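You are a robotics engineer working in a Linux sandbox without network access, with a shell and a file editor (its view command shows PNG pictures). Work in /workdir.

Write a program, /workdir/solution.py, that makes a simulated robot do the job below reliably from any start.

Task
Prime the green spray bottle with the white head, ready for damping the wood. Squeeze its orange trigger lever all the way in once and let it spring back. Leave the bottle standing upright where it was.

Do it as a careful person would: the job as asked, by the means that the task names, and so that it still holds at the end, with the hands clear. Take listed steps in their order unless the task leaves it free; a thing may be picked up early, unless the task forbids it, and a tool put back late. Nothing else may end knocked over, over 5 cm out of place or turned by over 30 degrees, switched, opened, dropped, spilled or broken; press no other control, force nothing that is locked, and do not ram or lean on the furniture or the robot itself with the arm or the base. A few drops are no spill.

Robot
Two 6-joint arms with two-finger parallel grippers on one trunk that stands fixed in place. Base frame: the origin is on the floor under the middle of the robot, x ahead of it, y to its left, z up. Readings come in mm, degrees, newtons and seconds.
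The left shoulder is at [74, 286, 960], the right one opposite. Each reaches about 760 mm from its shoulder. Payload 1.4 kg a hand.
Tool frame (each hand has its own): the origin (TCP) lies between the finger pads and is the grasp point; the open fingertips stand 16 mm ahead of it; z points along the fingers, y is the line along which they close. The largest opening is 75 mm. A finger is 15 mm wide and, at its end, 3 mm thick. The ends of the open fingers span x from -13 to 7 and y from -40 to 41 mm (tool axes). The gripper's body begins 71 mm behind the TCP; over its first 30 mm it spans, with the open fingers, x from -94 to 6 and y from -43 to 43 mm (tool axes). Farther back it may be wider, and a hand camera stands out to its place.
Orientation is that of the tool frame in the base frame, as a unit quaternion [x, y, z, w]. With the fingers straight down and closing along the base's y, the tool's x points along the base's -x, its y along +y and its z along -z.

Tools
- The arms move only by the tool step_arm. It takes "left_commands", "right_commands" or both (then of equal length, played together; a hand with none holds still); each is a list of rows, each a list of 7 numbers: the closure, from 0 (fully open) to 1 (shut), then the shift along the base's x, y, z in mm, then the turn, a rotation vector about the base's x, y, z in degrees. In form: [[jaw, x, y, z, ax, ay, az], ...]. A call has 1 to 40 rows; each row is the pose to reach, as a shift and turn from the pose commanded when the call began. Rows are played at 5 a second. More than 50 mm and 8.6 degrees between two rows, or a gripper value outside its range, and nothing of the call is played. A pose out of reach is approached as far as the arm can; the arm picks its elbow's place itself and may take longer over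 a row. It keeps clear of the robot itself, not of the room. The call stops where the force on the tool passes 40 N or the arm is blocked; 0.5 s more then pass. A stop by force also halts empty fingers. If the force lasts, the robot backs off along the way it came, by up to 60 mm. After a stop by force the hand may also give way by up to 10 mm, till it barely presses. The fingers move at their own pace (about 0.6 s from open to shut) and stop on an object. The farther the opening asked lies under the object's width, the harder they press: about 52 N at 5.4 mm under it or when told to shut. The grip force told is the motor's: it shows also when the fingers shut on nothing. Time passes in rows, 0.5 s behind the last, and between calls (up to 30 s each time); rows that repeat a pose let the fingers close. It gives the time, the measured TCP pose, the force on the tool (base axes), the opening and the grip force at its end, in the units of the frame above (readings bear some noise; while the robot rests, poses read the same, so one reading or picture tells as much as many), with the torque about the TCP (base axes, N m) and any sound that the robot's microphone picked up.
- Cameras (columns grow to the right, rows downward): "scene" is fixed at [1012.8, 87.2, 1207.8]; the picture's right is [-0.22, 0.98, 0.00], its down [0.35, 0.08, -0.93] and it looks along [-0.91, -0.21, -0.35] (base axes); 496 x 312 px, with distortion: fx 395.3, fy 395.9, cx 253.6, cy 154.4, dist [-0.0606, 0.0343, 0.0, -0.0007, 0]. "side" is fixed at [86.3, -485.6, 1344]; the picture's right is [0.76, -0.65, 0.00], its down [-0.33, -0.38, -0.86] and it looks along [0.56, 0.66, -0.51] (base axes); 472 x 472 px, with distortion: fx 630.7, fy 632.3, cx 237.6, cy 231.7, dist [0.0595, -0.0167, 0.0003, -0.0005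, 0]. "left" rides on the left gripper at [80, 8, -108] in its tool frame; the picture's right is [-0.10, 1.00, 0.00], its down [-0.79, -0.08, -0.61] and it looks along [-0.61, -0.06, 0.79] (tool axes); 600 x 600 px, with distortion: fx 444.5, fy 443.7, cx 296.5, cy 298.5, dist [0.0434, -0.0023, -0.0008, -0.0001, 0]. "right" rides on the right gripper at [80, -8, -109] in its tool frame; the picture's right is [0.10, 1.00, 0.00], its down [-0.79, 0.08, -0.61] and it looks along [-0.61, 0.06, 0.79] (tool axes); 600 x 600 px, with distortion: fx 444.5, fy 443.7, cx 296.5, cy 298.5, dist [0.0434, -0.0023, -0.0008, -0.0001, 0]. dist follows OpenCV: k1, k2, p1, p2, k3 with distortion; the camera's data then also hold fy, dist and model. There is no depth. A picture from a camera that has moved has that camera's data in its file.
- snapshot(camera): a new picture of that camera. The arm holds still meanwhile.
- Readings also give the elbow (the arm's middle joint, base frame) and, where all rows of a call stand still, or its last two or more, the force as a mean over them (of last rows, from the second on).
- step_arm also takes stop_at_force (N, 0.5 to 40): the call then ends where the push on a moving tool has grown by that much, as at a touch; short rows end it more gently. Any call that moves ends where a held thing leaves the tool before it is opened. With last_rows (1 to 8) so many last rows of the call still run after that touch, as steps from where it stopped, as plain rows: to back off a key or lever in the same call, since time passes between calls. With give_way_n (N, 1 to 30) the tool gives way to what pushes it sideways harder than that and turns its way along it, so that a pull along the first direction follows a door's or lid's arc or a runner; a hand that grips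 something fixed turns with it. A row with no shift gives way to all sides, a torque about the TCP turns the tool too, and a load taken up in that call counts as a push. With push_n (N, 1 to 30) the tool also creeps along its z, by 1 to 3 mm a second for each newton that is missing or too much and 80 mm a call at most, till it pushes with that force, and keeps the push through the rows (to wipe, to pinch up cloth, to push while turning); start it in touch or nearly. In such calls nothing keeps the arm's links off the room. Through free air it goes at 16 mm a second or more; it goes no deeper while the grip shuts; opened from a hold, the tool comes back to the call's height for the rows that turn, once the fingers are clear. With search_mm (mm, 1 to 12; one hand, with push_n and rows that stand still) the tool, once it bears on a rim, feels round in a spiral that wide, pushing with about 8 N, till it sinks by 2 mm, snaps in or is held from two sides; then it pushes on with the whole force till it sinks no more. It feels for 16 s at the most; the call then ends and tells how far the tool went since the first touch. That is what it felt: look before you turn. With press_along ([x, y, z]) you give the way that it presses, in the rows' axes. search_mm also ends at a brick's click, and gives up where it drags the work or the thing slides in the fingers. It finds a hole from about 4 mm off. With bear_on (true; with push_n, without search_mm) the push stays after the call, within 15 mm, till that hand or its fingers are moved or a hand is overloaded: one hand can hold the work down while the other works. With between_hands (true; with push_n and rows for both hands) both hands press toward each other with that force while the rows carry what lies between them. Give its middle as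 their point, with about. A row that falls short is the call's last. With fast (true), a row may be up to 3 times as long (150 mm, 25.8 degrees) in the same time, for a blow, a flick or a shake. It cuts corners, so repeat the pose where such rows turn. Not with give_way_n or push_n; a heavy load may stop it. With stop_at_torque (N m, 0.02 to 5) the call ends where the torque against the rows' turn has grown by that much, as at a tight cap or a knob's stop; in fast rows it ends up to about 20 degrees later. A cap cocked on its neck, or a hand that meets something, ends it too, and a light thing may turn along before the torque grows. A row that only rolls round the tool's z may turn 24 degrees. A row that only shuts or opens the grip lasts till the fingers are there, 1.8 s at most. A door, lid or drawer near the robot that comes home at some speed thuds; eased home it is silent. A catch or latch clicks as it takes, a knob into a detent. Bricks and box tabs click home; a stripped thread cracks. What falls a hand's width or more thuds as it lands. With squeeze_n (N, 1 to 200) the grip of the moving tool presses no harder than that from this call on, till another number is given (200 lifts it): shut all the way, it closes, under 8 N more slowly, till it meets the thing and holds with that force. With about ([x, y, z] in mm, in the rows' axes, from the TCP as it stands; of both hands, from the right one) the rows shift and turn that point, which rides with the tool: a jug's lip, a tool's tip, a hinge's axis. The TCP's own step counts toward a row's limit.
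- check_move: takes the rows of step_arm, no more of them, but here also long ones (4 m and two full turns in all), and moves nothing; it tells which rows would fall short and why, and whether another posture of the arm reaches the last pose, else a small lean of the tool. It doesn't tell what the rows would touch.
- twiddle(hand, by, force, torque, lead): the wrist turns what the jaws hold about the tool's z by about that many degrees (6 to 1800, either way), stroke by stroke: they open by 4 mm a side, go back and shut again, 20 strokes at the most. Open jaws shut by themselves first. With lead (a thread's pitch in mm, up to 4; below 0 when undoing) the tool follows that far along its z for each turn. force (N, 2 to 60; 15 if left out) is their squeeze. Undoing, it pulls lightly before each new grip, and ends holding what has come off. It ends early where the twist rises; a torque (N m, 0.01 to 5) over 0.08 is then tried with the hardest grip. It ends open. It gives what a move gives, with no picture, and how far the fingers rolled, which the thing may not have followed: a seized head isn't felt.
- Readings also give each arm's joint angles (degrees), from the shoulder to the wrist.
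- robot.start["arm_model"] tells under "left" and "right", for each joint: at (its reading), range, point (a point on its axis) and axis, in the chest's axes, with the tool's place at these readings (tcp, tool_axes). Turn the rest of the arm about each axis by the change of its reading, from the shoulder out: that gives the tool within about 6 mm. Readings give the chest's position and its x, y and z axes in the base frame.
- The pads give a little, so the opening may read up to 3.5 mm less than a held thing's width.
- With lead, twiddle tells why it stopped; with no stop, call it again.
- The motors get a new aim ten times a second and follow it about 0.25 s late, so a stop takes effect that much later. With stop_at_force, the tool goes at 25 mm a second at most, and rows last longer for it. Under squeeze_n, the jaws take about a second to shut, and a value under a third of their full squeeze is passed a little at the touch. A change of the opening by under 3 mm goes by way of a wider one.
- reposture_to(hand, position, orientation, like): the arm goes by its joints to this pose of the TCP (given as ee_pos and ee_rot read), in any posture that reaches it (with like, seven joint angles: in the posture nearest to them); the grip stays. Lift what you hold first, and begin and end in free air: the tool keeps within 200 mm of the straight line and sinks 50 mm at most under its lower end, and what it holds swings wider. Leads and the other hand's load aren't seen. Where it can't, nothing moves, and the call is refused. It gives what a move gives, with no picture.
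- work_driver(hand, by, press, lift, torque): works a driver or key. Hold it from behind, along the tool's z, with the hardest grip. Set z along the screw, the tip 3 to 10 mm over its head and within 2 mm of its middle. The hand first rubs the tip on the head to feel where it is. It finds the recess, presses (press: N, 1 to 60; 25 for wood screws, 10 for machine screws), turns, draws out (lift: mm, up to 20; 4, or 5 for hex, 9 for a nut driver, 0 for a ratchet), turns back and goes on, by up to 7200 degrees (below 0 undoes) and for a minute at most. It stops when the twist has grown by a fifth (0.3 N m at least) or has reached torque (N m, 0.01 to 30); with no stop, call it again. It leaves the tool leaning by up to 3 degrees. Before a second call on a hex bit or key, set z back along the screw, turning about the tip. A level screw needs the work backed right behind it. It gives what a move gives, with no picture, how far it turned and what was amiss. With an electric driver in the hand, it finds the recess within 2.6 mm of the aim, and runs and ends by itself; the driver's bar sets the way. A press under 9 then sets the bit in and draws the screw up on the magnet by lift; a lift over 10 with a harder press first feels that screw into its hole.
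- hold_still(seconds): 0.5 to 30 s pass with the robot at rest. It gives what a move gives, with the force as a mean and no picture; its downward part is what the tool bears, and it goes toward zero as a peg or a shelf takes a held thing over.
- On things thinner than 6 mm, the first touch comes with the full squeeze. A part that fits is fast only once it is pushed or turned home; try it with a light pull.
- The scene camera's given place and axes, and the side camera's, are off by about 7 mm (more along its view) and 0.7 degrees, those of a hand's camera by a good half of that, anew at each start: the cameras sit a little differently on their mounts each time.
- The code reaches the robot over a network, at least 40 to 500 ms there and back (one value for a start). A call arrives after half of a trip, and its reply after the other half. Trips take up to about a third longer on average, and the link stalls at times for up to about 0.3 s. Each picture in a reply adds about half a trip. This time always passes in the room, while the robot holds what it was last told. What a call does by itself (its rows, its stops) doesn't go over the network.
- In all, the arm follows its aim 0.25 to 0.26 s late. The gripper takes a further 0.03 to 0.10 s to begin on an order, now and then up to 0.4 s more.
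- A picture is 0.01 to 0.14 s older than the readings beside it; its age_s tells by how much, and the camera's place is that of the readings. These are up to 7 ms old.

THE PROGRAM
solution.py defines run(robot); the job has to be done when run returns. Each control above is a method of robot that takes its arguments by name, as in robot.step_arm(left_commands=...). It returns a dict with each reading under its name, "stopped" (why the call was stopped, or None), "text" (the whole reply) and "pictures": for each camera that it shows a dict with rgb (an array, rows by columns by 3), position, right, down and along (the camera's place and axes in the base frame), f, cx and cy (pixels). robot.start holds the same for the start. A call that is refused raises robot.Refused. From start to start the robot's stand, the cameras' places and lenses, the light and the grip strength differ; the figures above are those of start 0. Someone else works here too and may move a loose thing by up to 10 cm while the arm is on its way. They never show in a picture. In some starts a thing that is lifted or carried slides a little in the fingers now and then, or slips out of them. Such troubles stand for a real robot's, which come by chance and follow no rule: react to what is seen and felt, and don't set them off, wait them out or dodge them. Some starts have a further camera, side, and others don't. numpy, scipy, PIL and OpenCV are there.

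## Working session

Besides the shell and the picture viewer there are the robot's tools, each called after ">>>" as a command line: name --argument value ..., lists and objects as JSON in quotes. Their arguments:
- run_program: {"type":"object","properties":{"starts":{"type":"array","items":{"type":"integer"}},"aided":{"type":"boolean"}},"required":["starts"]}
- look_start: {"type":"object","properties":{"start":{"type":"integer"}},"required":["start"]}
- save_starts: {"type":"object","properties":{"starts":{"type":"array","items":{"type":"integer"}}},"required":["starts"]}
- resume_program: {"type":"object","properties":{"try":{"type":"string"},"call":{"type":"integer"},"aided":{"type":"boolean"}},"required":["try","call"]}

Start 0 reads:
time_s: 0.0
left_ee_pos: [267.0, 51.0, 998.0]
left_ee_rot: [0.002, 1.0, -0.006, 0.0]
left_wrist_force: [-0.5, 0.8, -0.3]
left_ft_torque: [-0.02, 0.03, -0.01]
left_gripper_width: 75.1
left_grasp_force: 0.1
left_joint angles: [44.5, 17.8, 0.0, 79.8, 81.9, 89.5, 44.3]
left_elbow: [133.1, 227.3, 1208.4]
right_ee_pos: [292.4, -155.1, 996.7]
right_ee_rot: [-0.003, 1.0, -0.001, -0.007]
right_wrist_force: [-0.3, 0.8, -0.8]
right_ft_torque: [0.01, 0.02, 0.0]
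right_gripper_width: 75.1
right_grasp_force: 0.1
right_joint angles: [27.6, 9.5, 0.0, 90.6, 80.6, 89.7, 27.3]
right_elbow: [116.0, -271.6, 1219.5]
chest position: [-0.2, -0.0, 959.9]
chest axes: [[1.0, -0.0002, 0.0], [0.0002, 1.0, 0.0], [0.0, 0.0, 1.0]]
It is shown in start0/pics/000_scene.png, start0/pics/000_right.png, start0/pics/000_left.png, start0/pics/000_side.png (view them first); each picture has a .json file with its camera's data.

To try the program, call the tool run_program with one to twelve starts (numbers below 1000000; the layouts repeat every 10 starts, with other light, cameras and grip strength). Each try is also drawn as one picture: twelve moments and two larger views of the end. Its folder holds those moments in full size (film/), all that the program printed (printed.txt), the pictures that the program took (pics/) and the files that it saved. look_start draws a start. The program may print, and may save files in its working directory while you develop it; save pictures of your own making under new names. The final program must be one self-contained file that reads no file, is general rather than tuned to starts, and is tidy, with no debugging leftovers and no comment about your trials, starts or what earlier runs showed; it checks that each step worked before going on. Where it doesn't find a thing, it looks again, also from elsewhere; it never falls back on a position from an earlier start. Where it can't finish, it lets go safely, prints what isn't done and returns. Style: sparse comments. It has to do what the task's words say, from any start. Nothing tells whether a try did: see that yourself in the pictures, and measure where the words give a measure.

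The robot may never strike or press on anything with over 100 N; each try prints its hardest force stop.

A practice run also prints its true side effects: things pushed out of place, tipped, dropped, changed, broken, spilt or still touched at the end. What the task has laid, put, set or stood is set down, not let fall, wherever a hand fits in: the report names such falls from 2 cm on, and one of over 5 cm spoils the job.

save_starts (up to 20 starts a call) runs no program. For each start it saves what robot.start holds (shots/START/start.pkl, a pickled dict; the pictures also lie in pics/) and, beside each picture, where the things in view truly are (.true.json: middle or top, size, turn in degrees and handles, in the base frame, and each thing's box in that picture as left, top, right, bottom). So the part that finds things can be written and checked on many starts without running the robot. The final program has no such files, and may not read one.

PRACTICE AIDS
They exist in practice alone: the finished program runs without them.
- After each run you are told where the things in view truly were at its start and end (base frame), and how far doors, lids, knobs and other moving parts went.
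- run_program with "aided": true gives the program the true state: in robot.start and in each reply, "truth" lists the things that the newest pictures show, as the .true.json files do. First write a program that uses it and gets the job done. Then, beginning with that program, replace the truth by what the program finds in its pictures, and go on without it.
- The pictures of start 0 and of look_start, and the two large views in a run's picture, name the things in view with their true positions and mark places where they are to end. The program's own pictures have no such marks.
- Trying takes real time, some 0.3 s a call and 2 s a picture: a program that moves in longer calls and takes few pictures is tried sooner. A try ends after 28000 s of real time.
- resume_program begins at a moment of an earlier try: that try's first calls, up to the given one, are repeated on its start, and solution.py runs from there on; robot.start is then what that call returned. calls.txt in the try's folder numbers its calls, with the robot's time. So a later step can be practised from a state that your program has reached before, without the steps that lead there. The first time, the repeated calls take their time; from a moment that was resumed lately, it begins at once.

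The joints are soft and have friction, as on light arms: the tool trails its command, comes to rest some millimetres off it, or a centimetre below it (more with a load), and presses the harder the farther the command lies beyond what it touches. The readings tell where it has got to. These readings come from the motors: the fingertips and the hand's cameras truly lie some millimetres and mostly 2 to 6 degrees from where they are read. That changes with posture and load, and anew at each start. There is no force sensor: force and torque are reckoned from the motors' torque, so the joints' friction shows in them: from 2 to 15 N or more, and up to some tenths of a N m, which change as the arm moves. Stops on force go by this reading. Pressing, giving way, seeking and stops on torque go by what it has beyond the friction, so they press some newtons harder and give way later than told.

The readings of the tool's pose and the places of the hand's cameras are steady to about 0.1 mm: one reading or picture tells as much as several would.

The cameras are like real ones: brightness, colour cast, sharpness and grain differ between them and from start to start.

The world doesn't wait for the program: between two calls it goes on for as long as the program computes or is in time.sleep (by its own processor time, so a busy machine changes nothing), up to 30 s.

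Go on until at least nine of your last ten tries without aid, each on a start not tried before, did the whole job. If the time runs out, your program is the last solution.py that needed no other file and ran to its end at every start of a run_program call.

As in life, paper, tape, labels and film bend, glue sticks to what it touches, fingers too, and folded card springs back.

```bash
cd /workdir; ls -laR . | head -50; cat start0/pics/*.json
```

```text
.:
total 16
drwxr-xr-x  4 agent agent 4096 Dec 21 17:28 .
drwxr-xr-x 22 root  root  4096 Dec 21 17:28 ..
drwxr-xr-x  2 agent agent 4096 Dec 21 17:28 pics
drwxr-xr-x  3 agent agent 4096 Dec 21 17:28 start0

./pics:
total 8
drwxr-xr-x 2 agent agent 4096 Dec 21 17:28 .
drwxr-xr-x 4 agent agent 4096 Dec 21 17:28 ..

./start0:
total 12
drwxr-xr-x 3 agent agent 4096 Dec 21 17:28 .
drwxr-xr-x 4 agent agent 4096 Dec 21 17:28 ..
drwxr-xr-x 2 agent agent 4096 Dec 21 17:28 pics

./start0/pics:
total 1380
drwxr-xr-x 2 agent agent   4096 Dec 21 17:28 .
drwxr-xr-x 3 agent agent   4096 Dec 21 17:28 ..
-rw-r--r-- 1 agent agent    275 Jan  1  1970 000_left.json
-rw-r--r-- 1 agent agent 438750 Jan  1  1970 000_left.png
-rw-r--r-- 1 agent agent    278 Jan  1  1970 000_right.json
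-rw-r--r-- 1 agent agent 419665 Jan  1  1970 000_right.png
-rw-r--r-- 1 agent agent    270 Jan  1  1970 000_scene.json
-rw-r--r-- 1 agent agent 193477 Jan  1  1970 000_scene.png
-rw-r--r-- 1 agent agent    275 Jan  1  1970 000_side.json
-rw-r--r-- 1 agent agent 326608 Jan  1  1970 000_side.png
{"position": [186.8, 60.6, 1106.2], "right": [0.102, 0.9947, -0.0125], "down": [0.7873, -0.073, 0.6122], "along": [0.6081, -0.0723, -0.7906], "f": 444.5, "cx": 296.5, "cy": 298.5, "fy": 443.7, "dist": [0.0434, -0.0023, -0.0008, -0.0001, 0], "model": "radial", "age_s": 0.025}{"position": [213.6, -164.3, 1106.6], "right": [-0.1022, 0.9947, -0.0004], "down": [0.7952, 0.0819, 0.6008], "along": [0.5978, 0.0611, -0.7994], "f": 444.5, "cx": 296.5, "cy": 298.5, "fy": 443.7, "dist": [0.0434, -0.0023, -0.0008, -0.0001, 0], "model": "radial", "age_s": 0.028}{"position": [1012.8, 87.2, 1207.8], "right": [-0.2204, 0.9754, 0.0], "down": [0.3463, 0.0782, -0.9349], "along": [-0.9119, -0.2061, -0.355], "f": 395.3, "cx": 253.6, "cy": 154.4, "fy": 395.9, "dist": [-0.0606, 0.0343, 0.0, -0.0007, 0], "model": "radial", "age_s": 0.04}{"position": [86.3, -485.6, 1344.0], "right": [0.7607, -0.6491, 0.0], "down": [-0.3283, -0.3848, -0.8626], "along": [0.5599, 0.6562, -0.5058], "f": 630.7, "cx": 237.6, "cy": 231.7, "fy": 632.3, "dist": [0.0595, -0.0167, 0.0003, -0.0005, 0], "model": "radial", "age_s": 0.043}
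```

View /workdir/start0/pics/000_scene.png

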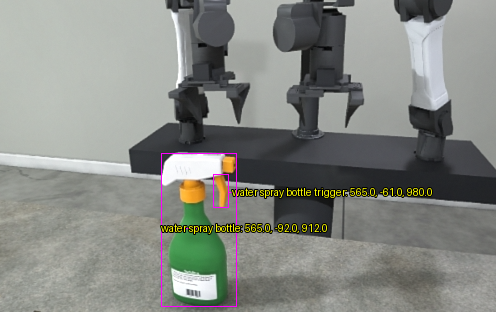

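View /workdir/start0/pics/000_right.png

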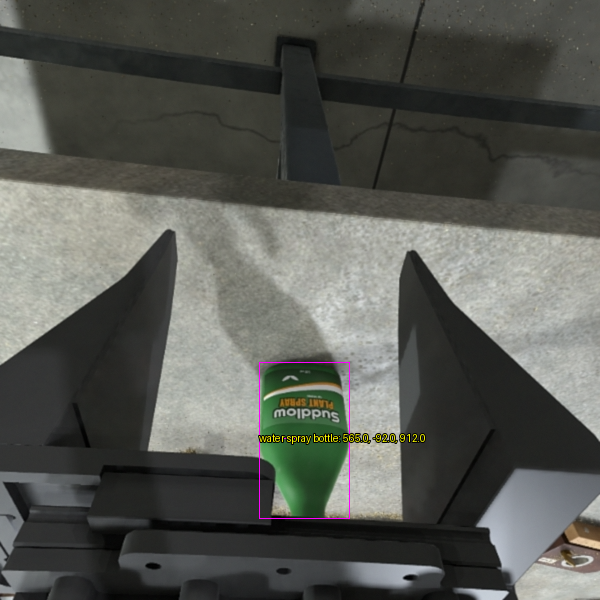

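View /workdir/start0/pics/000_left.png

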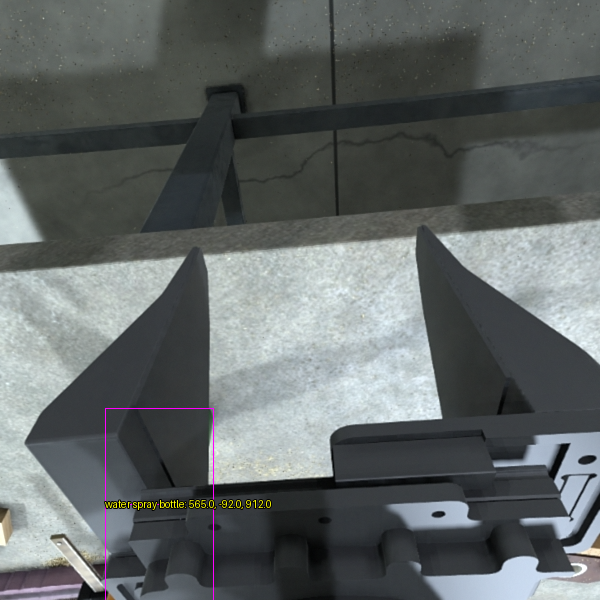

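View /workdir/start0/pics/000_side.png

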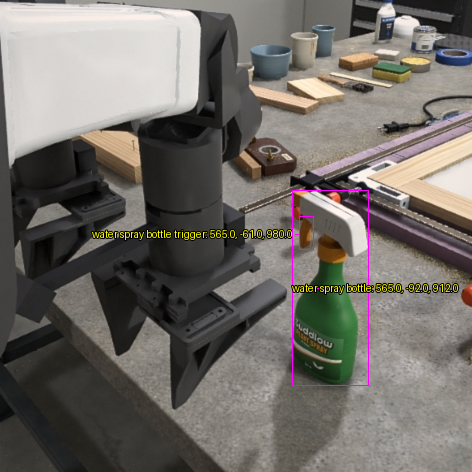

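>>> save_starts --starts '[0,1,2,3,4,5,6,7,8,9,10,11,12,13,14,15,16,17,18,19]'

```text
shots/0: start.pkl, pics/000_scene.true.json, pics/000_right.true.json, pics/000_left.true.json, pics/000_side.true.json
shots/1: start.pkl, pics/000_scene.true.json, pics/000_right.true.json, pics/000_left.true.json, pics/000_side.true.json
shots/2: start.pkl, pics/000_scene.true.json, pics/000_right.true.json, pics/000_left.true.json, pics/000_side.true.json
shots/3: start.pkl, pics/000_scene.true.json, pics/000_right.true.json, pics/000_left.true.json, pics/000_side.true.json
shots/4: start.pkl, pics/000_scene.true.json, pics/000_right.true.json, pics/000_left.true.json, pics/000_side.true.json
shots/5: start.pkl, pics/000_scene.true.json, pics/000_right.true.json, pics/000_left.true.json, pics/000_side.true.json
shots/6: start.pkl, pics/000_scene.true.json, pics/000_right.true.json, pics/000_left.true.json, pics/000_side.true.json
shots/7: start.pkl, pics/000_scene.true.json, pics/000_right.true.json, pics/000_left.true.json, pics/000_side.true.json
shots/8: start.pkl, pics/000_scene.true.json, pics/000_right.true.json, pics/000_left.true.json, pics/000_side.true.json
shots/9: start.pkl, pics/000_scene.true.json, pics/000_right.true.json, pics/000_left.true.json, pics/000_side.true.json
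shots/10: start.pkl, pics/000_scene.true.json, pics/000_right.true.json, pics/000_left.true.json, pics/000_side.true.json
shots/11: start.pkl, pics/000_scene.true.json, pics/000_right.true.json, pics/000_left.true.json, pics/000_side.true.json
shots/12: start.pkl, pics/000_scene.true.json, pics/000_right.true.json, pics/000_left.true.json, pics/000_side.true.json
shots/13: start.pkl, pics/000_scene.true.json, pics/000_right.true.json, pics/000_left.true.json, pics/000_side.true.json
shots/14: start.pkl, pics/000_scene.true.json, pics/000_right.true.json, pics/000_left.true.json, pics/000_side.true.json
shots/15: start.pkl, pics/000_scene.true.json, pics/000_right.true.json, pics/000_left.true.json, pics/000_side.true.json
shots/16: start.pkl, pics/000_scene.true.json, pics/000_right.true.json, pics/000_left.true.json, pics/000_side.true.json
shots/17: start.pkl, pics/000_scene.true.json, pics/000_right.true.json, pics/000_left.true.json, pics/000_side.true.json
shots/18: start.pkl, pics/000_scene.true.json, pics/000_right.true.json, pics/000_left.true.json, pics/000_side.true.json
shots/19: start.pkl, pics/000_scene.true.json, pics/000_right.true.json, pics/000_left.true.json, pics/000_side.true.json
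```

```bash
cd /workdir; nproc; free -g; python3 -c "import cv2,scipy,numpy,sys;print(cv2.__version__,scipy.__version__,numpy.__version__,sys.version)"; pip list 2>/dev/null
```

```text
2
               total        used        free      shared  buff/cache   available
Mem:               3           0           3           0           0           3
Swap:              0           0           0
4.12.0 1.16.1 2.3.5 3.13.15 (main, Aug  5 2026, 12:25:43) [GCC 15.3.0]
```

```bash
cd /workdir; ls shots/0 shots/0/pics; cat shots/0/pics/*.true.json; python3 -c "
import pickle,pprint
d=pickle.load(open('shots/0/start.pkl','rb'))
for k,v in d.items():
    if k!='pictures': print(k); pprint.pprint(v,width=200)
for k,v in d['pictures'].items(): print(k,{a:(b if a!='rgb' else b.shape) for a,b in v.items()})
"
python3 -c "
import pickle,json
for i in range(20):
    d=pickle.load(open(f'shots/{i}/start.pkl','rb'))
    print(i,list(d['pictures']),d['left_ee_pos'],d['right_ee_pos'],d['chest position'] if 'chest position' in d else None)
    for c in d['pictures']:
        if c in('scene','side'):print('   ',c,d['pictures'][c]['position'],d['pictures'][c]['along'],d['pictures'][c]['rgb'].shape,d['pictures'][c]['f'])
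    print('   ',json.load(open(f'shots/{i}/pics/000_scene.true.json')))
"
```

```text
shots/0:
pics
start.pkl

shots/0/pics:
000_left.json
000_left.png
000_left.true.json
000_right.json
000_right.png
000_right.true.json
000_scene.json
000_scene.png
000_scene.true.json
000_side.json
000_side.png
000_side.true.json
{"time_s": 0.0, "things": [{"name": "water spray bottle trigger", "centre": [565.0, -61.0, 980.0], "handles": [[565.0, -54.0, 975.0]], "moves": "turns", "axis": [-1.0, 0.0, 0.0], "pivot": [565.0, -65.0, 1003.0], "now": -0.0, "shut_open": [0.0, 20.0]}, {"name": "water spray bottle", "centre": [565.0, -92.0, 912.0], "size": [99.0, 52.0, 225.0], "yaw": -90.0, "tilt": 0, "foot_top_z": [800.0, 1025.0], "box": [105, 408, 213, 606]}]}{"time_s": 0.0, "things": [{"name": "water spray bottle trigger", "centre": [565.0, -61.0, 980.0], "handles": [[565.0, -54.0, 975.0]], "moves": "turns", "axis": [-1.0, 0.0, 0.0], "pivot": [565.0, -65.0, 1003.0], "now": -0.0, "shut_open": [0.0, 20.0]}, {"name": "water spray bottle", "centre": [565.0, -92.0, 912.0], "size": [99.0, 52.0, 225.0], "yaw": -90.0, "tilt": 0, "foot_top_z": [800.0, 1025.0], "box": [259, 362, 349, 518]}]}{"time_s": 0.0, "things": [{"name": "water spray bottle trigger", "centre": [565.0, -61.0, 980.0], "handles": [[565.0, -54.0, 975.0]], "moves": "turns", "axis": [-1.0, 0.0, 0.0], "pivot": [565.0, -65.0, 1003.0], "now": -0.0, "shut_open": [0.0, 20.0], "box": [213, 174, 228, 207]}, {"name": "water spray bottle", "centre": [565.0, -92.0, 912.0], "size": [99.0, 52.0, 225.0], "yaw": -90.0, "tilt": 0, "foot_top_z": [800.0, 1025.0], "box": [161, 153, 236, 306]}]}{"time_s": 0.0, "things": [{"name": "water spray bottle trigger", "centre": [565.0, -61.0, 980.0], "handles": [[565.0, -54.0, 975.0]], "moves": "turns", "axis": [-1.0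, 0.0, 0.0], "pivot": [565.0, -65.0, 1003.0], "now": -0.0, "shut_open": [0.0, 20.0], "box": [299, 216, 313, 249]}, {"name": "water spray bottle", "centre": [565.0, -92.0, 912.0], "size": [99.0, 52.0, 225.0], "yaw": -90.0, "tilt": 0, "foot_top_z": [800.0, 1025.0], "box": [292, 190, 368, 385]}]}stopped
None
text
('time_s: 0.0\n'
 'left_ee_pos: [267.0, 51.0, 998.0]\n'
 'left_ee_rot: [0.002, 1.0, -0.006, 0.0]\n'
 'left_wrist_force: [-0.5, 0.8, -0.3]\n'
 'left_ft_torque: [-0.02, 0.03, -0.01]\n'
 'left_gripper_width: 75.1\n'
 'left_grasp_force: 0.1\n'
 'left_joint angles: [44.5, 17.8, 0.0, 79.8, 81.9, 89.5, 44.3]\n'
 'left_elbow: [133.1, 227.3, 1208.4]\n'
 'right_ee_pos: [292.4, -155.1, 996.7]\n'
 'right_ee_rot: [-0.003, 1.0, -0.001, -0.007]\n'
 'right_wrist_force: [-0.3, 0.8, -0.8]\n'
 'right_ft_torque: [0.01, 0.02, 0.0]\n'
 'right_gripper_width: 75.1\n'
 'right_grasp_force: 0.1\n'
 'right_joint angles: [27.6, 9.5, 0.0, 90.6, 80.6, 89.7, 27.3]\n'
 'right_elbow: [116.0, -271.6, 1219.5]\n'
 'chest position: [-0.2, -0.0, 959.9]\n'
 'chest axes: [[1.0, -0.0002, 0.0], [0.0002, 1.0, 0.0], [0.0, 0.0, 1.0]]')
time_s
0.0
left_ee_pos
[267.0, 51.0, 998.0]
left_ee_rot
[0.002, 1.0, -0.006, 0.0]
left_wrist_force
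[-0.5, 0.8, -0.3]
left_ft_torque
[-0.02, 0.03, -0.01]
left_gripper_width
75.1
left_grasp_force
0.1
left_joint angles
[44.5, 17.8, 0.0, 79.8, 81.9, 89.5, 44.3]
left_elbow
[133.1, 227.3, 1208.4]
right_ee_pos
[292.4, -155.1, 996.7]
right_ee_rot
[-0.003, 1.0, -0.001, -0.007]
right_wrist_force
[-0.3, 0.8, -0.8]
right_ft_torque
[0.01, 0.02, 0.0]
right_gripper_width
75.1
right_grasp_force
0.1
right_joint angles
[27.6, 9.5, 0.0, 90.6, 80.6, 89.7, 27.3]
right_elbow
[116.0, -271.6, 1219.5]
chest position
[-0.2, -0.0, 959.9]
chest axes
[[1.0, -0.0002, 0.0], [0.0002, 1.0, 0.0], [0.0, 0.0, 1.0]]
arm_model
{'left': {'at': [44.51, 17.82, 0.0, 79.84, 81.89, 89.48, 44.28],
          'axis': [[0.0, 0.0, -1.0], [0.7011, 0.7131, 0.0], [0.0, 0.0, 0.0], [0.7011, 0.7131, 0.0], [0.7011, 0.7131, 0.0], [0.7131, -0.701, 0.0078], [0.0008, 0.012, 0.9999]],
          'point': [[60.0, 300.0, -40.9], [74.2, 286.0, 0.0], [74.2, 286.0, 0.0], [131.9, 229.3, 251.3], [310.7, 53.5, 278.1], [339.3, 25.4, 204.4], [311.1, 52.7, 168.8]],
          'range': [[-148.0, 173.0], [-88.0, 118.0], [0.0, 0.0], [2.0, 175.0], [-88.0, 88.0], [2.0, 178.0], [-118.0, 118.0]],
          'slides': [False, False, False, False, False, False, False],
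          'tcp': [267.0, 51.3, 37.9],
          'tool_axes': [[-1.0, 0.0041, 0.0008], [0.0041, 0.9999, -0.012], [-0.0008, -0.012, -0.9999]]},
 'right': {'at': [27.56, 9.51, 0.0, 90.62, 80.6, 89.71, 27.26],
           'axis': [[0.0, 0.0, 1.0], [-0.4626, 0.8866, 0.0], [0.0, 0.0, 0.0], [-0.4626, 0.8866, 0.0], [-0.4626, 0.8866, 0.0], [-0.8865, -0.4626, 0.0127], [-0.0136, -0.0014, -0.9999]],
           'point': [[60.0, -300.0, -40.9], [77.7, -290.7, 0.0], [77.7, -290.7, 0.0], [116.4, -270.6, 260.4], [339.6, -154.1, 276.4], [373.7, -136.3, 201.9], [338.2, -154.6, 167.1]],
           'range': [[-148.0, 173.0], [-88.0, 118.0], [0.0, 0.0], [2.0, 175.0], [-88.0, 88.0], [2.0, 178.0], [-118.0, 118.0]],
           'slides': [False, False, False, False, False, False, False],
           'tcp': [292.5, -155.0, 36.7],
           'tool_axes': [[-0.9999, -0.0051, 0.0136], [-0.0051, 1.0, -0.0013], [-0.0136, -0.0014, -0.9999]]}}
scene {'position': array([1012.8,   87.2, 1207.8]), 'right': array([-0.2204,  0.9754,  0.    ]), 'down': array([ 0.3463,  0.0782, -0.9349]), 'along': array([-0.9119, -0.2061, -0.355 ]), 'f': 395.3, 'cx': 253.6, 'cy': 154.4, 'fy': 395.9, 'dist': array([-0.0606,  0.0343,  0.    , -0.0007,  0.    ]), 'model': 'radial', 'age_s': 0.04, 'rgb': (312, 496, 3)}
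right {'position': array([ 213.6, -164.3, 1106.6]), 'right': array([-1.022e-01,  9.947e-01, -4.000e-04]), 'down': array([0.7952, 0.0819, 0.6008]), 'along': array([ 0.5978,  0.0611, -0.7994]), 'f': 444.5, 'cx': 296.5, 'cy': 298.5, 'fy': 443.7, 'dist': array([ 0.0434, -0.0023, -0.0008, -0.0001,  0.    ]), 'model': 'radial', 'age_s': 0.028, 'rgb': (600, 600, 3)}
left {'position': array([ 186.8,   60.6, 1106.2]), 'right': array([ 0.102 ,  0.9947, -0.0125]), 'down': array([ 0.7873, -0.073 ,  0.6122]), 'along': array([ 0.6081, -0.0723, -0.7906]), 'f': 444.5, 'cx': 296.5, 'cy': 298.5, 'fy': 443.7, 'dist': array([ 0.0434, -0.0023, -0.0008, -0.0001,  0.    ]), 'model': 'radial', 'age_s': 0.025, 'rgb': (600, 600, 3)}
side {'position': array([  86.3, -485.6, 1344. ]), 'right': array([ 0.7607, -0.6491,  0.    ]), 'down': array([-0.3283, -0.3848, -0.8626]), 'along': array([ 0.5599,  0.6562, -0.5058]), 'f': 630.7, 'cx': 237.6, 'cy': 231.7, 'fy': 632.3, 'dist': array([ 0.0595, -0.0167,  0.0003, -0.0005,  0.    ]), 'model': 'radial', 'age_s': 0.043, 'rgb': (472, 472, 3)}
0 ['scene', 'right', 'left', 'side'] [267.0, 51.0, 998.0] [292.4, -155.1, 996.7] [-0.2, -0.0, 959.9]
    scene [1012.8   87.2 1207.8] [-0.9119 -0.2061 -0.355 ] (312, 496, 3) 395.3
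    side [  86.3 -485.6 1344. ] [ 0.5599  0.6562 -0.5058] (472, 472, 3) 630.7
    {'time_s': 0.0, 'things': [{'name': 'water spray bottle trigger', 'centre': [565.0, -61.0, 980.0], 'handles': [[565.0, -54.0, 975.0]], 'moves': 'turns', 'axis': [-1.0, 0.0, 0.0], 'pivot': [565.0, -65.0, 1003.0], 'now': -0.0, 'shut_open': [0.0, 20.0], 'box': [213, 174, 228, 207]}, {'name': 'water spray bottle', 'centre': [565.0, -92.0, 912.0], 'size': [99.0, 52.0, 225.0], 'yaw': -90.0, 'tilt': 0, 'foot_top_z': [800.0, 1025.0], 'box': [161, 153, 236, 306]}]}
1 ['scene', 'right', 'left', 'side'] [260.3, 80.6, 996.4] [298.5, -147.4, 996.8] [-0.2, 0.0, 960.1]
    scene [1023.9  304.  1179.4] [-0.8176 -0.4908 -0.301 ] (312, 496, 3) 395.3
    side [ 164.8  479.3 1341.6] [ 0.4415 -0.7598 -0.4774] (472, 472, 3) 630.7
    {'time_s': 0.0, 'things': [{'name': 'water spray bottle trigger', 'centre': [665.0, -11.0, 980.0], 'handles': [[665.0, -4.0, 975.0]], 'moves': 'turns', 'axis': [-1.0, 0.0, 0.0], 'pivot': [665.0, -15.0, 1003.0], 'now': -0.0, 'shut_open': [0.0, 20.0], 'box': [177, 179, 193, 215]}, {'name': 'water spray bottle', 'centre': [665.0, -42.0, 912.0], 'size': [99.0, 52.0, 225.0], 'yaw': -90.0, 'tilt': 0, 'foot_top_z': [800.0, 1025.0], 'box': [136, 155, 200, 315]}]}
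2 ['scene', 'right', 'left', 'side'] [306.3, 131.2, 997.3] [250.1, -109.8, 1026.7] [0.0, -0.2, 960.0]
    scene [ 948.1  313.  1215.2] [-0.8109 -0.4714 -0.3466] (312, 496, 3) 395.3
    side [1212.2 -164.3 1582. ] [-0.7801  0.1474 -0.608 ] (472, 472, 3) 630.7
    {'time_s': 0.0, 'things': [{'name': 'water spray bottle trigger', 'centre': [565.0, -11.0, 980.0], 'handles': [[565.0, -4.0, 975.0]], 'moves': 'turns', 'axis': [-1.0, 0.0, 0.0], 'pivot': [565.0, -15.0, 1003.0], 'now': -0.0, 'shut_open': [0.0, 20.0], 'box': [184, 173, 198, 205]}, {'name': 'water spray bottle', 'centre': [565.0, -42.0, 912.0], 'size': [99.0, 52.0, 225.0], 'yaw': -90.0, 'tilt': 0, 'foot_top_z': [800.0, 1025.0], 'box': [145, 150, 205, 295]}]}
3 ['scene', 'right', 'left', 'side'] [271.0, 37.2, 997.3] [321.7, -227.3, 996.7] [-0.1, -0.1, 960.0]
    scene [ 170.8  443.3 1272. ] [ 0.3924 -0.8329 -0.3902] (312, 496, 3) 395.3
    side [ 958.8 -263.5 1320.3] [-0.8197  0.2123 -0.532 ] (472, 472, 3) 630.7
    {'time_s': 0.0, 'things': [{'name': 'water spray bottle trigger', 'centre': [565.0, -61.0, 980.0], 'handles': [[565.0, -54.0, 975.0]], 'moves': 'turns', 'axis': [-1.0, 0.0, 0.0], 'pivot': [565.0, -65.0, 1003.0], 'now': -0.0, 'shut_open': [0.0, 20.0], 'box': [165, 153, 175, 177]}, {'name': 'water spray bottle', 'centre': [565.0, -92.0, 912.0], 'size': [99.0, 52.0, 225.0], 'yaw': -90.0, 'tilt': 0, 'foot_top_z': [800.0, 1025.0], 'box': [159, 129, 206, 248]}]}
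4 ['scene', 'right', 'left', 'side'] [305.2, 134.2, 999.3] [284.2, -172.3, 996.2] [-0.1, 0.0, 960.0]
    scene [1011.6 -382.4 1241. ] [-0.7795  0.4701 -0.414 ] (312, 496, 3) 395.3
    side [   2.1  550.5 1754.2] [ 0.4469 -0.618  -0.6468] (472, 472, 3) 630.7
    {'time_s': 0.0, 'things': [{'name': 'water spray bottle trigger', 'centre': [665.0, -11.0, 980.0], 'handles': [[665.0, -4.0, 975.0]], 'moves': 'turns', 'axis': [-1.0, 0.0, 0.0], 'pivot': [665.0, -15.0, 1003.0], 'now': -0.0, 'shut_open': [0.0, 20.0], 'box': [349, 172, 361, 199]}, {'name': 'water spray bottle', 'centre': [665.0, -42.0, 912.0], 'size': [99.0, 52.0, 225.0], 'yaw': -90.0, 'tilt': 0, 'foot_top_z': [800.0, 1025.0], 'box': [298, 149, 371, 304]}]}
5 ['scene', 'right', 'left', 'side'] [264.7, 69.3, 997.0] [282.6, -178.0, 997.1] [0.1, -0.1, 959.9]
    scene [1003.8  -30.  1264.2] [-0.8887 -0.0365 -0.457 ] (312, 496, 3) 395.3
    side [ 154.1  304.7 1472.9] [ 0.4234 -0.6346 -0.6466] (472, 472, 3) 630.7
    {'time_s': 0.0, 'things': [{'name': 'water spray bottle trigger', 'centre': [565.0, -11.0, 980.0], 'handles': [[565.0, -4.0, 975.0]], 'moves': 'turns', 'axis': [-1.0, 0.0, 0.0], 'pivot': [565.0, -15.0, 1003.0], 'now': -0.0, 'shut_open': [0.0, 20.0], 'box': [279, 186, 290, 215]}, {'name': 'water spray bottle', 'centre': [565.0, -42.0, 912.0], 'size': [99.0, 52.0, 225.0], 'yaw': -90.0, 'tilt': 0, 'foot_top_z': [800.0, 1025.0], 'box': [223, 162, 301, 308]}]}
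6 ['scene', 'right', 'left', 'side'] [263.3, 67.3, 997.5] [290.3, -163.7, 1024.5] [-0.0, -0.0, 959.8]
    scene [ 969.1 -259.  1260. ] [-0.8538  0.2506 -0.4564] (312, 496, 3) 395.3
    side [ 183.8 -481.  1432.1] [ 0.4063  0.6425 -0.6497] (472, 472, 3) 630.7
    {'time_s': 0.0, 'things': [{'name': 'water spray bottle trigger', 'centre': [565.0, -61.0, 980.0], 'handles': [[565.0, -54.0, 975.0]], 'moves': 'turns', 'axis': [-1.0, 0.0, 0.0], 'pivot': [565.0, -65.0, 1003.0], 'now': -0.0, 'shut_open': [0.0, 20.0], 'box': [304, 178, 315, 206]}, {'name': 'water spray bottle', 'centre': [565.0, -92.0, 912.0], 'size': [99.0, 52.0, 225.0], 'yaw': -90.0, 'tilt': 0, 'foot_top_z': [800.0, 1025.0], 'box': [249, 155, 325, 306]}]}
7 ['scene', 'right', 'left', 'side'] [259.4, 84.3, 997.5] [253.8, -102.7, 1017.1] [-0.1, 0.0, 959.9]
    scene [ 893.2  448.6 1274.7] [-0.6043 -0.6719 -0.4281] (312, 496, 3) 395.3
    side [ 193.  -349.8 1545.6] [ 0.417  0.446 -0.792] (472, 472, 3) 630.7
    {'time_s': 0.0, 'things': [{'name': 'water spray bottle trigger', 'centre': [665.0, -11.0, 980.0], 'handles': [[665.0, -4.0, 975.0]], 'moves': 'turns', 'axis': [-1.0, 0.0, 0.0], 'pivot': [665.0, -15.0, 1003.0], 'now': -0.0, 'shut_open': [0.0, 20.0], 'box': [148, 179, 162, 208]}, {'name': 'water spray bottle', 'centre': [665.0, -42.0, 912.0], 'size': [99.0, 52.0, 225.0], 'yaw': -90.0, 'tilt': 0, 'foot_top_z': [800.0, 1025.0], 'box': [124, 151, 175, 287]}]}
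8 ['scene', 'right', 'left', 'side'] [310.4, 119.2, 997.8] [307.0, -139.3, 1000.3] [-0.1, 0.0, 960.1]
    scene [ 764.8  507.2 1160. ] [-0.5496 -0.8019 -0.2342] (312, 496, 3) 395.3
    side [ 961.4 -183.4 1312.7] [-0.8218  0.214  -0.5281] (472, 472, 3) 630.7
    {'time_s': 0.0, 'things': [{'name': 'water spray bottle trigger', 'centre': [565.0, -11.0, 980.0], 'handles': [[565.0, -4.0, 975.0]], 'moves': 'turns', 'axis': [-1.0, 0.0, 0.0], 'pivot': [565.0, -15.0, 1003.0], 'now': -0.0, 'shut_open': [0.0, 20.0], 'box': [158, 174, 171, 207]}, {'name': 'water spray bottle', 'centre': [565.0, -42.0, 912.0], 'size': [99.0, 52.0, 225.0], 'yaw': -90.0, 'tilt': 0, 'foot_top_z': [800.0, 1025.0], 'box': [139, 151, 181, 300]}]}
9 ['scene', 'right', 'left', 'side'] [264.4, 71.2, 996.9] [284.0, -175.1, 996.6] [-0.0, -0.1, 959.9]
    scene [1101.3 -209.1 1189.4] [-0.9179  0.2143 -0.3338] (312, 496, 3) 395.3
    side [ 123.3 -441.8 1448.7] [ 0.5365  0.5357 -0.652 ] (472, 472, 3) 630.7
    {'time_s': 0.0, 'things': [{'name': 'water spray bottle trigger', 'centre': [665.0, -11.0, 980.0], 'handles': [[665.0, -4.0, 975.0]], 'moves': 'turns', 'axis': [-1.0, 0.0, 0.0], 'pivot': [665.0, -15.0, 1003.0], 'now': -0.0, 'shut_open': [0.0, 20.0], 'box': [315, 174, 327, 206]}, {'name': 'water spray bottle', 'centre': [665.0, -42.0, 912.0], 'size': [99.0, 52.0, 225.0], 'yaw': -90.0, 'tilt': 0, 'foot_top_z': [800.0, 1025.0], 'box': [258, 152, 339, 317]}]}
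10 ['scene', 'right', 'left', 'side'] [269.4, 49.8, 997.6] [304.6, -247.1, 996.6] [-0.1, 0.0, 959.9]
    scene [1054.9 -164.3 1139.2] [-0.9699  0.0812 -0.2294] (312, 496, 3) 395.3
    side [ 725.4  467.6 1139.5] [-0.5104 -0.8355 -0.2034] (472, 472, 3) 630.7
    {'time_s': 0.0, 'things': [{'name': 'water spray bottle trigger', 'centre': [565.0, -61.0, 980.0], 'handles': [[565.0, -54.0, 975.0]], 'moves': 'turns', 'axis': [-1.0, 0.0, 0.0], 'pivot': [565.0, -65.0, 1003.0], 'now': -0.0, 'shut_open': [0.0, 20.0], 'box': [294, 169, 305, 203]}, {'name': 'water spray bottle', 'centre': [565.0, -92.0, 912.0], 'size': [99.0, 52.0, 225.0], 'yaw': -90.0, 'tilt': 0, 'foot_top_z': [800.0, 1025.0], 'box': [238, 149, 315, 316]}]}
11 ['scene', 'right', 'left', 'side'] [264.7, 62.9, 1022.1] [289.4, -166.5, 996.9] [0.0, 0.1, 959.9]
    scene [1040.4  223.1 1231.5] [-0.8321 -0.3749 -0.4087] (312, 496, 3) 395.3
    side [ 183.   449.  1368.9] [ 0.4271 -0.747  -0.5095] (472, 472, 3) 630.7
    {'time_s': 0.0, 'things': [{'name': 'water spray bottle trigger', 'centre': [665.0, -11.0, 980.0], 'handles': [[665.0, -4.0, 975.0]], 'moves': 'turns', 'axis': [-1.0, 0.0, 0.0], 'pivot': [665.0, -15.0, 1003.0], 'now': -0.0, 'shut_open': [0.0, 20.0], 'box': [206, 175, 221, 210]}, {'name': 'water spray bottle', 'centre': [665.0, -42.0, 912.0], 'size': [99.0, 52.0, 225.0], 'yaw': -90.0, 'tilt': 0, 'foot_top_z': [800.0, 1025.0], 'box': [158, 150, 229, 303]}]}
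12 ['scene', 'right', 'left', 'side'] [259.7, 81.0, 997.0] [286.6, -169.0, 996.5] [-0.1, 0.0, 960.0]
    scene [ 114.9 -560.8 1241.7] [ 0.4363  0.8373 -0.3296] (312, 496, 3) 395.3
    side [ 920.    17.9 1395.3] [-0.7562 -0.0721 -0.6504] (472, 472, 3) 630.7
    {'time_s': 0.0, 'things': [{'name': 'water spray bottle trigger', 'centre': [565.0, -11.0, 980.0], 'handles': [[565.0, -4.0, 975.0]], 'moves': 'turns', 'axis': [-1.0, 0.0, 0.0], 'pivot': [565.0, -15.0, 1003.0], 'now': -0.0, 'shut_open': [0.0, 20.0], 'box': [324, 156, 333, 178]}, {'name': 'water spray bottle', 'centre': [565.0, -42.0, 912.0], 'size': [99.0, 52.0, 225.0], 'yaw': -90.0, 'tilt': 0, 'foot_top_z': [800.0, 1025.0], 'box': [318, 140, 363, 270]}]}
13 ['scene', 'right', 'left', 'side'] [259.0, 83.6, 997.5] [324.4, -223.7, 996.6] [-0.1, 0.0, 960.0]
    scene [1042.6   65.9 1171.5] [-0.9443 -0.1678 -0.283 ] (312, 496, 3) 395.3
    side [  50.1  464.4 1172.1] [ 0.5672 -0.7945 -0.217 ] (472, 472, 3) 630.7
    {'time_s': 0.0, 'things': [{'name': 'water spray bottle trigger', 'centre': [565.0, -61.0, 980.0], 'handles': [[565.0, -54.0, 975.0]], 'moves': 'turns', 'axis': [-1.0, 0.0, 0.0], 'pivot': [565.0, -65.0, 1003.0], 'now': -0.0, 'shut_open': [0.0, 20.0], 'box': [219, 178, 233, 211]}, {'name': 'water spray bottle', 'centre': [565.0, -92.0, 912.0], 'size': [99.0, 52.0, 225.0], 'yaw': -90.0, 'tilt': 0, 'foot_top_z': [800.0, 1025.0], 'box': [168, 159, 241, 314]}]}
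14 ['scene', 'right', 'left', 'side'] [259.3, 84.5, 997.8] [305.3, -130.6, 996.5] [-0.0, -0.1, 959.9]
    scene [1111.7   -9.7 1219.7] [-0.9189 -0.0064 -0.3943] (312, 496, 3) 395.3
    side [ 218.2 -447.7 1474.9] [ 0.4187  0.5919 -0.6887] (472, 472, 3) 630.7
    {'time_s': 0.0, 'things': [{'name': 'water spray bottle trigger', 'centre': [665.0, -11.0, 980.0], 'handles': [[665.0, -4.0, 975.0]], 'moves': 'turns', 'axis': [-1.0, 0.0, 0.0], 'pivot': [665.0, -15.0, 1003.0], 'now': -0.0, 'shut_open': [0.0, 20.0], 'box': [254, 170, 265, 201]}, {'name': 'water spray bottle', 'centre': [665.0, -42.0, 912.0], 'size': [99.0, 52.0, 225.0], 'yaw': -90.0, 'tilt': 0, 'foot_top_z': [800.0, 1025.0], 'box': [198, 148, 275, 300]}]}
15 ['scene', 'right', 'left', 'side'] [308.5, 129.3, 996.8] [303.7, -137.3, 1019.1] [-0.1, -0.1, 959.8]
    scene [ 827.4  474.8 1115.9] [-0.6489 -0.7426 -0.1657] (312, 496, 3) 395.3
    side [1163.7 -280.1 1614.5] [-0.7359  0.229  -0.6372] (472, 472, 3) 630.7
    {'time_s': 0.0, 'things': [{'name': 'water spray bottle trigger', 'centre': [565.0, -11.0, 980.0], 'handles': [[565.0, -4.0, 975.0]], 'moves': 'turns', 'axis': [-1.0, 0.0, 0.0], 'pivot': [565.0, -15.0, 1003.0], 'now': -0.0, 'shut_open': [0.0, 20.0], 'box': [152, 164, 167, 199]}, {'name': 'water spray bottle', 'centre': [565.0, -42.0, 912.0], 'size': [99.0, 52.0, 225.0], 'yaw': -90.0, 'tilt': 0, 'foot_top_z': [800.0, 1025.0], 'box': [127, 144, 174, 300]}]}
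16 ['scene', 'right', 'left', 'side'] [261.4, 80.7, 996.9] [293.0, -158.6, 996.8] [-0.1, 0.0, 960.1]
    scene [ 894.7 -427.5 1200.2] [-0.7604  0.5448 -0.3536] (312, 496, 3) 395.3
    side [ 173.   394.9 1425. ] [ 0.3851 -0.673  -0.6314] (472, 472, 3) 630.7
    {'time_s': 0.0, 'things': [{'name': 'water spray bottle trigger', 'centre': [565.0, -61.0, 980.0], 'handles': [[565.0, -54.0, 975.0]], 'moves': 'turns', 'axis': [-1.0, 0.0, 0.0], 'pivot': [565.0, -65.0, 1003.0], 'now': -0.0, 'shut_open': [0.0, 20.0], 'box': [324, 168, 335, 197]}, {'name': 'water spray bottle', 'centre': [565.0, -92.0, 912.0], 'size': [99.0, 52.0, 225.0], 'yaw': -90.0, 'tilt': 0, 'foot_top_z': [800.0, 1025.0], 'box': [273, 145, 344, 314]}]}
17 ['scene', 'right', 'left', 'side'] [257.8, 86.9, 997.1] [307.7, -130.8, 997.2] [-0.0, -0.2, 959.9]
    scene [ 938.3  445.6 1135.9] [-0.6961 -0.6879 -0.2057] (312, 496, 3) 395.3
    side [ 210.5 -456.2 1472.6] [ 0.43    0.5929 -0.6809] (472, 472, 3) 630.7
    {'time_s': 0.0, 'things': [{'name': 'water spray bottle trigger', 'centre': [665.0, -11.0, 980.0], 'handles': [[665.0, -4.0, 975.0]], 'moves': 'turns', 'axis': [-1.0, 0.0, 0.0], 'pivot': [665.0, -15.0, 1003.0], 'now': -0.0, 'shut_open': [0.0, 20.0], 'box': [153, 171, 167, 205]}, {'name': 'water spray bottle', 'centre': [665.0, -42.0, 912.0], 'size': [99.0, 52.0, 225.0], 'yaw': -90.0, 'tilt': 0, 'foot_top_z': [800.0, 1025.0], 'box': [125, 149, 175, 305]}]}
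18 ['scene', 'right', 'left', 'side'] [263.2, 75.1, 997.2] [295.0, -153.4, 996.8] [0.0, 0.0, 960.1]
    scene [1037.4   17.  1126.5] [-0.9745 -0.0701 -0.213 ] (312, 496, 3) 395.3
    side [ 179.1 -444.3 1442.1] [ 0.4274  0.6003 -0.676 ] (472, 472, 3) 630.7
    {'time_s': 0.0, 'things': [{'name': 'water spray bottle trigger', 'centre': [565.0, -11.0, 980.0], 'handles': [[565.0, -4.0, 975.0]], 'moves': 'turns', 'axis': [-1.0, 0.0, 0.0], 'pivot': [565.0, -15.0, 1003.0], 'now': -0.0, 'shut_open': [0.0, 20.0], 'box': [251, 167, 264, 204]}, {'name': 'water spray bottle', 'centre': [565.0, -42.0, 912.0], 'size': [99.0, 52.0, 225.0], 'yaw': -90.0, 'tilt': 0, 'foot_top_z': [800.0, 1025.0], 'box': [193, 145, 275, 317]}]}
19 ['scene', 'right', 'left', 'side'] [262.9, 68.5, 998.0] [298.4, -146.3, 996.5] [0.0, 0.0, 959.9]
    scene [ 996.3  308.3 1255.9] [-0.7589 -0.4864 -0.433 ] (312, 496, 3) 395.3
    side [1269.3  -89.3 1650.4] [-0.7391  0.0199 -0.6733] (472, 472, 3) 630.7
    {'time_s': 0.0, 'things': [{'name': 'water spray bottle trigger', 'centre': [665.0, -11.0, 980.0], 'handles': [[665.0, -4.0, 975.0]], 'moves': 'turns', 'axis': [-1.0, 0.0, 0.0], 'pivot': [665.0, -15.0, 1003.0], 'now': -0.0, 'shut_open': [0.0, 20.0], 'box': [174, 177, 189, 208]}, {'name': 'water spray bottle', 'centre': [665.0, -42.0, 912.0], 'size': [99.0, 52.0, 225.0], 'yaw': -90.0, 'tilt': 0, 'foot_top_z': [800.0, 1025.0], 'box': [135, 149, 195, 293]}]}
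```

```bash
cd /workdir; mkdir -p tools v; cat > tools/mont.py <<'E'
import sys,cv2,numpy as np
def mont(ims,cols,w=None):
    if w: ims=[cv2.resize(i,(w,int(i.shape[0]*w/i.shape[1])),interpolation=cv2.INTER_AREA if w<i.shape[1] else cv2.INTER_CUBIC) for i in ims]
    H=max(i.shape[0] for i in ims);W=max(i.shape[1] for i in ims)
    rows=(len(ims)+cols-1)//cols
    o=np.zeros((rows*H,cols*W,3),np.uint8)
    for k,i in enumerate(ims): o[k//cols*H:k//cols*H+i.shape[0],k%cols*W:k%cols*W+i.shape[1]]=i
    return o
if __name__=='__main__':
    out,cols,w=sys.argv[1],int(sys.argv[2]),int(sys.argv[3])
    cv2.imwrite(out,mont([cv2.imread(f) for f in sys.argv[4:]],cols,w or None))
E
python3 tools/mont.py v/scene.png 4 0 $(for i in $(seq 0 19); do echo shots/$i/pics/000_scene.png; done)
python3 tools/mont.py v/side.png 5 380 $(for i in $(seq 0 19); do echo shots/$i/pics/000_side.png; done)
```

```text
(no output)
```

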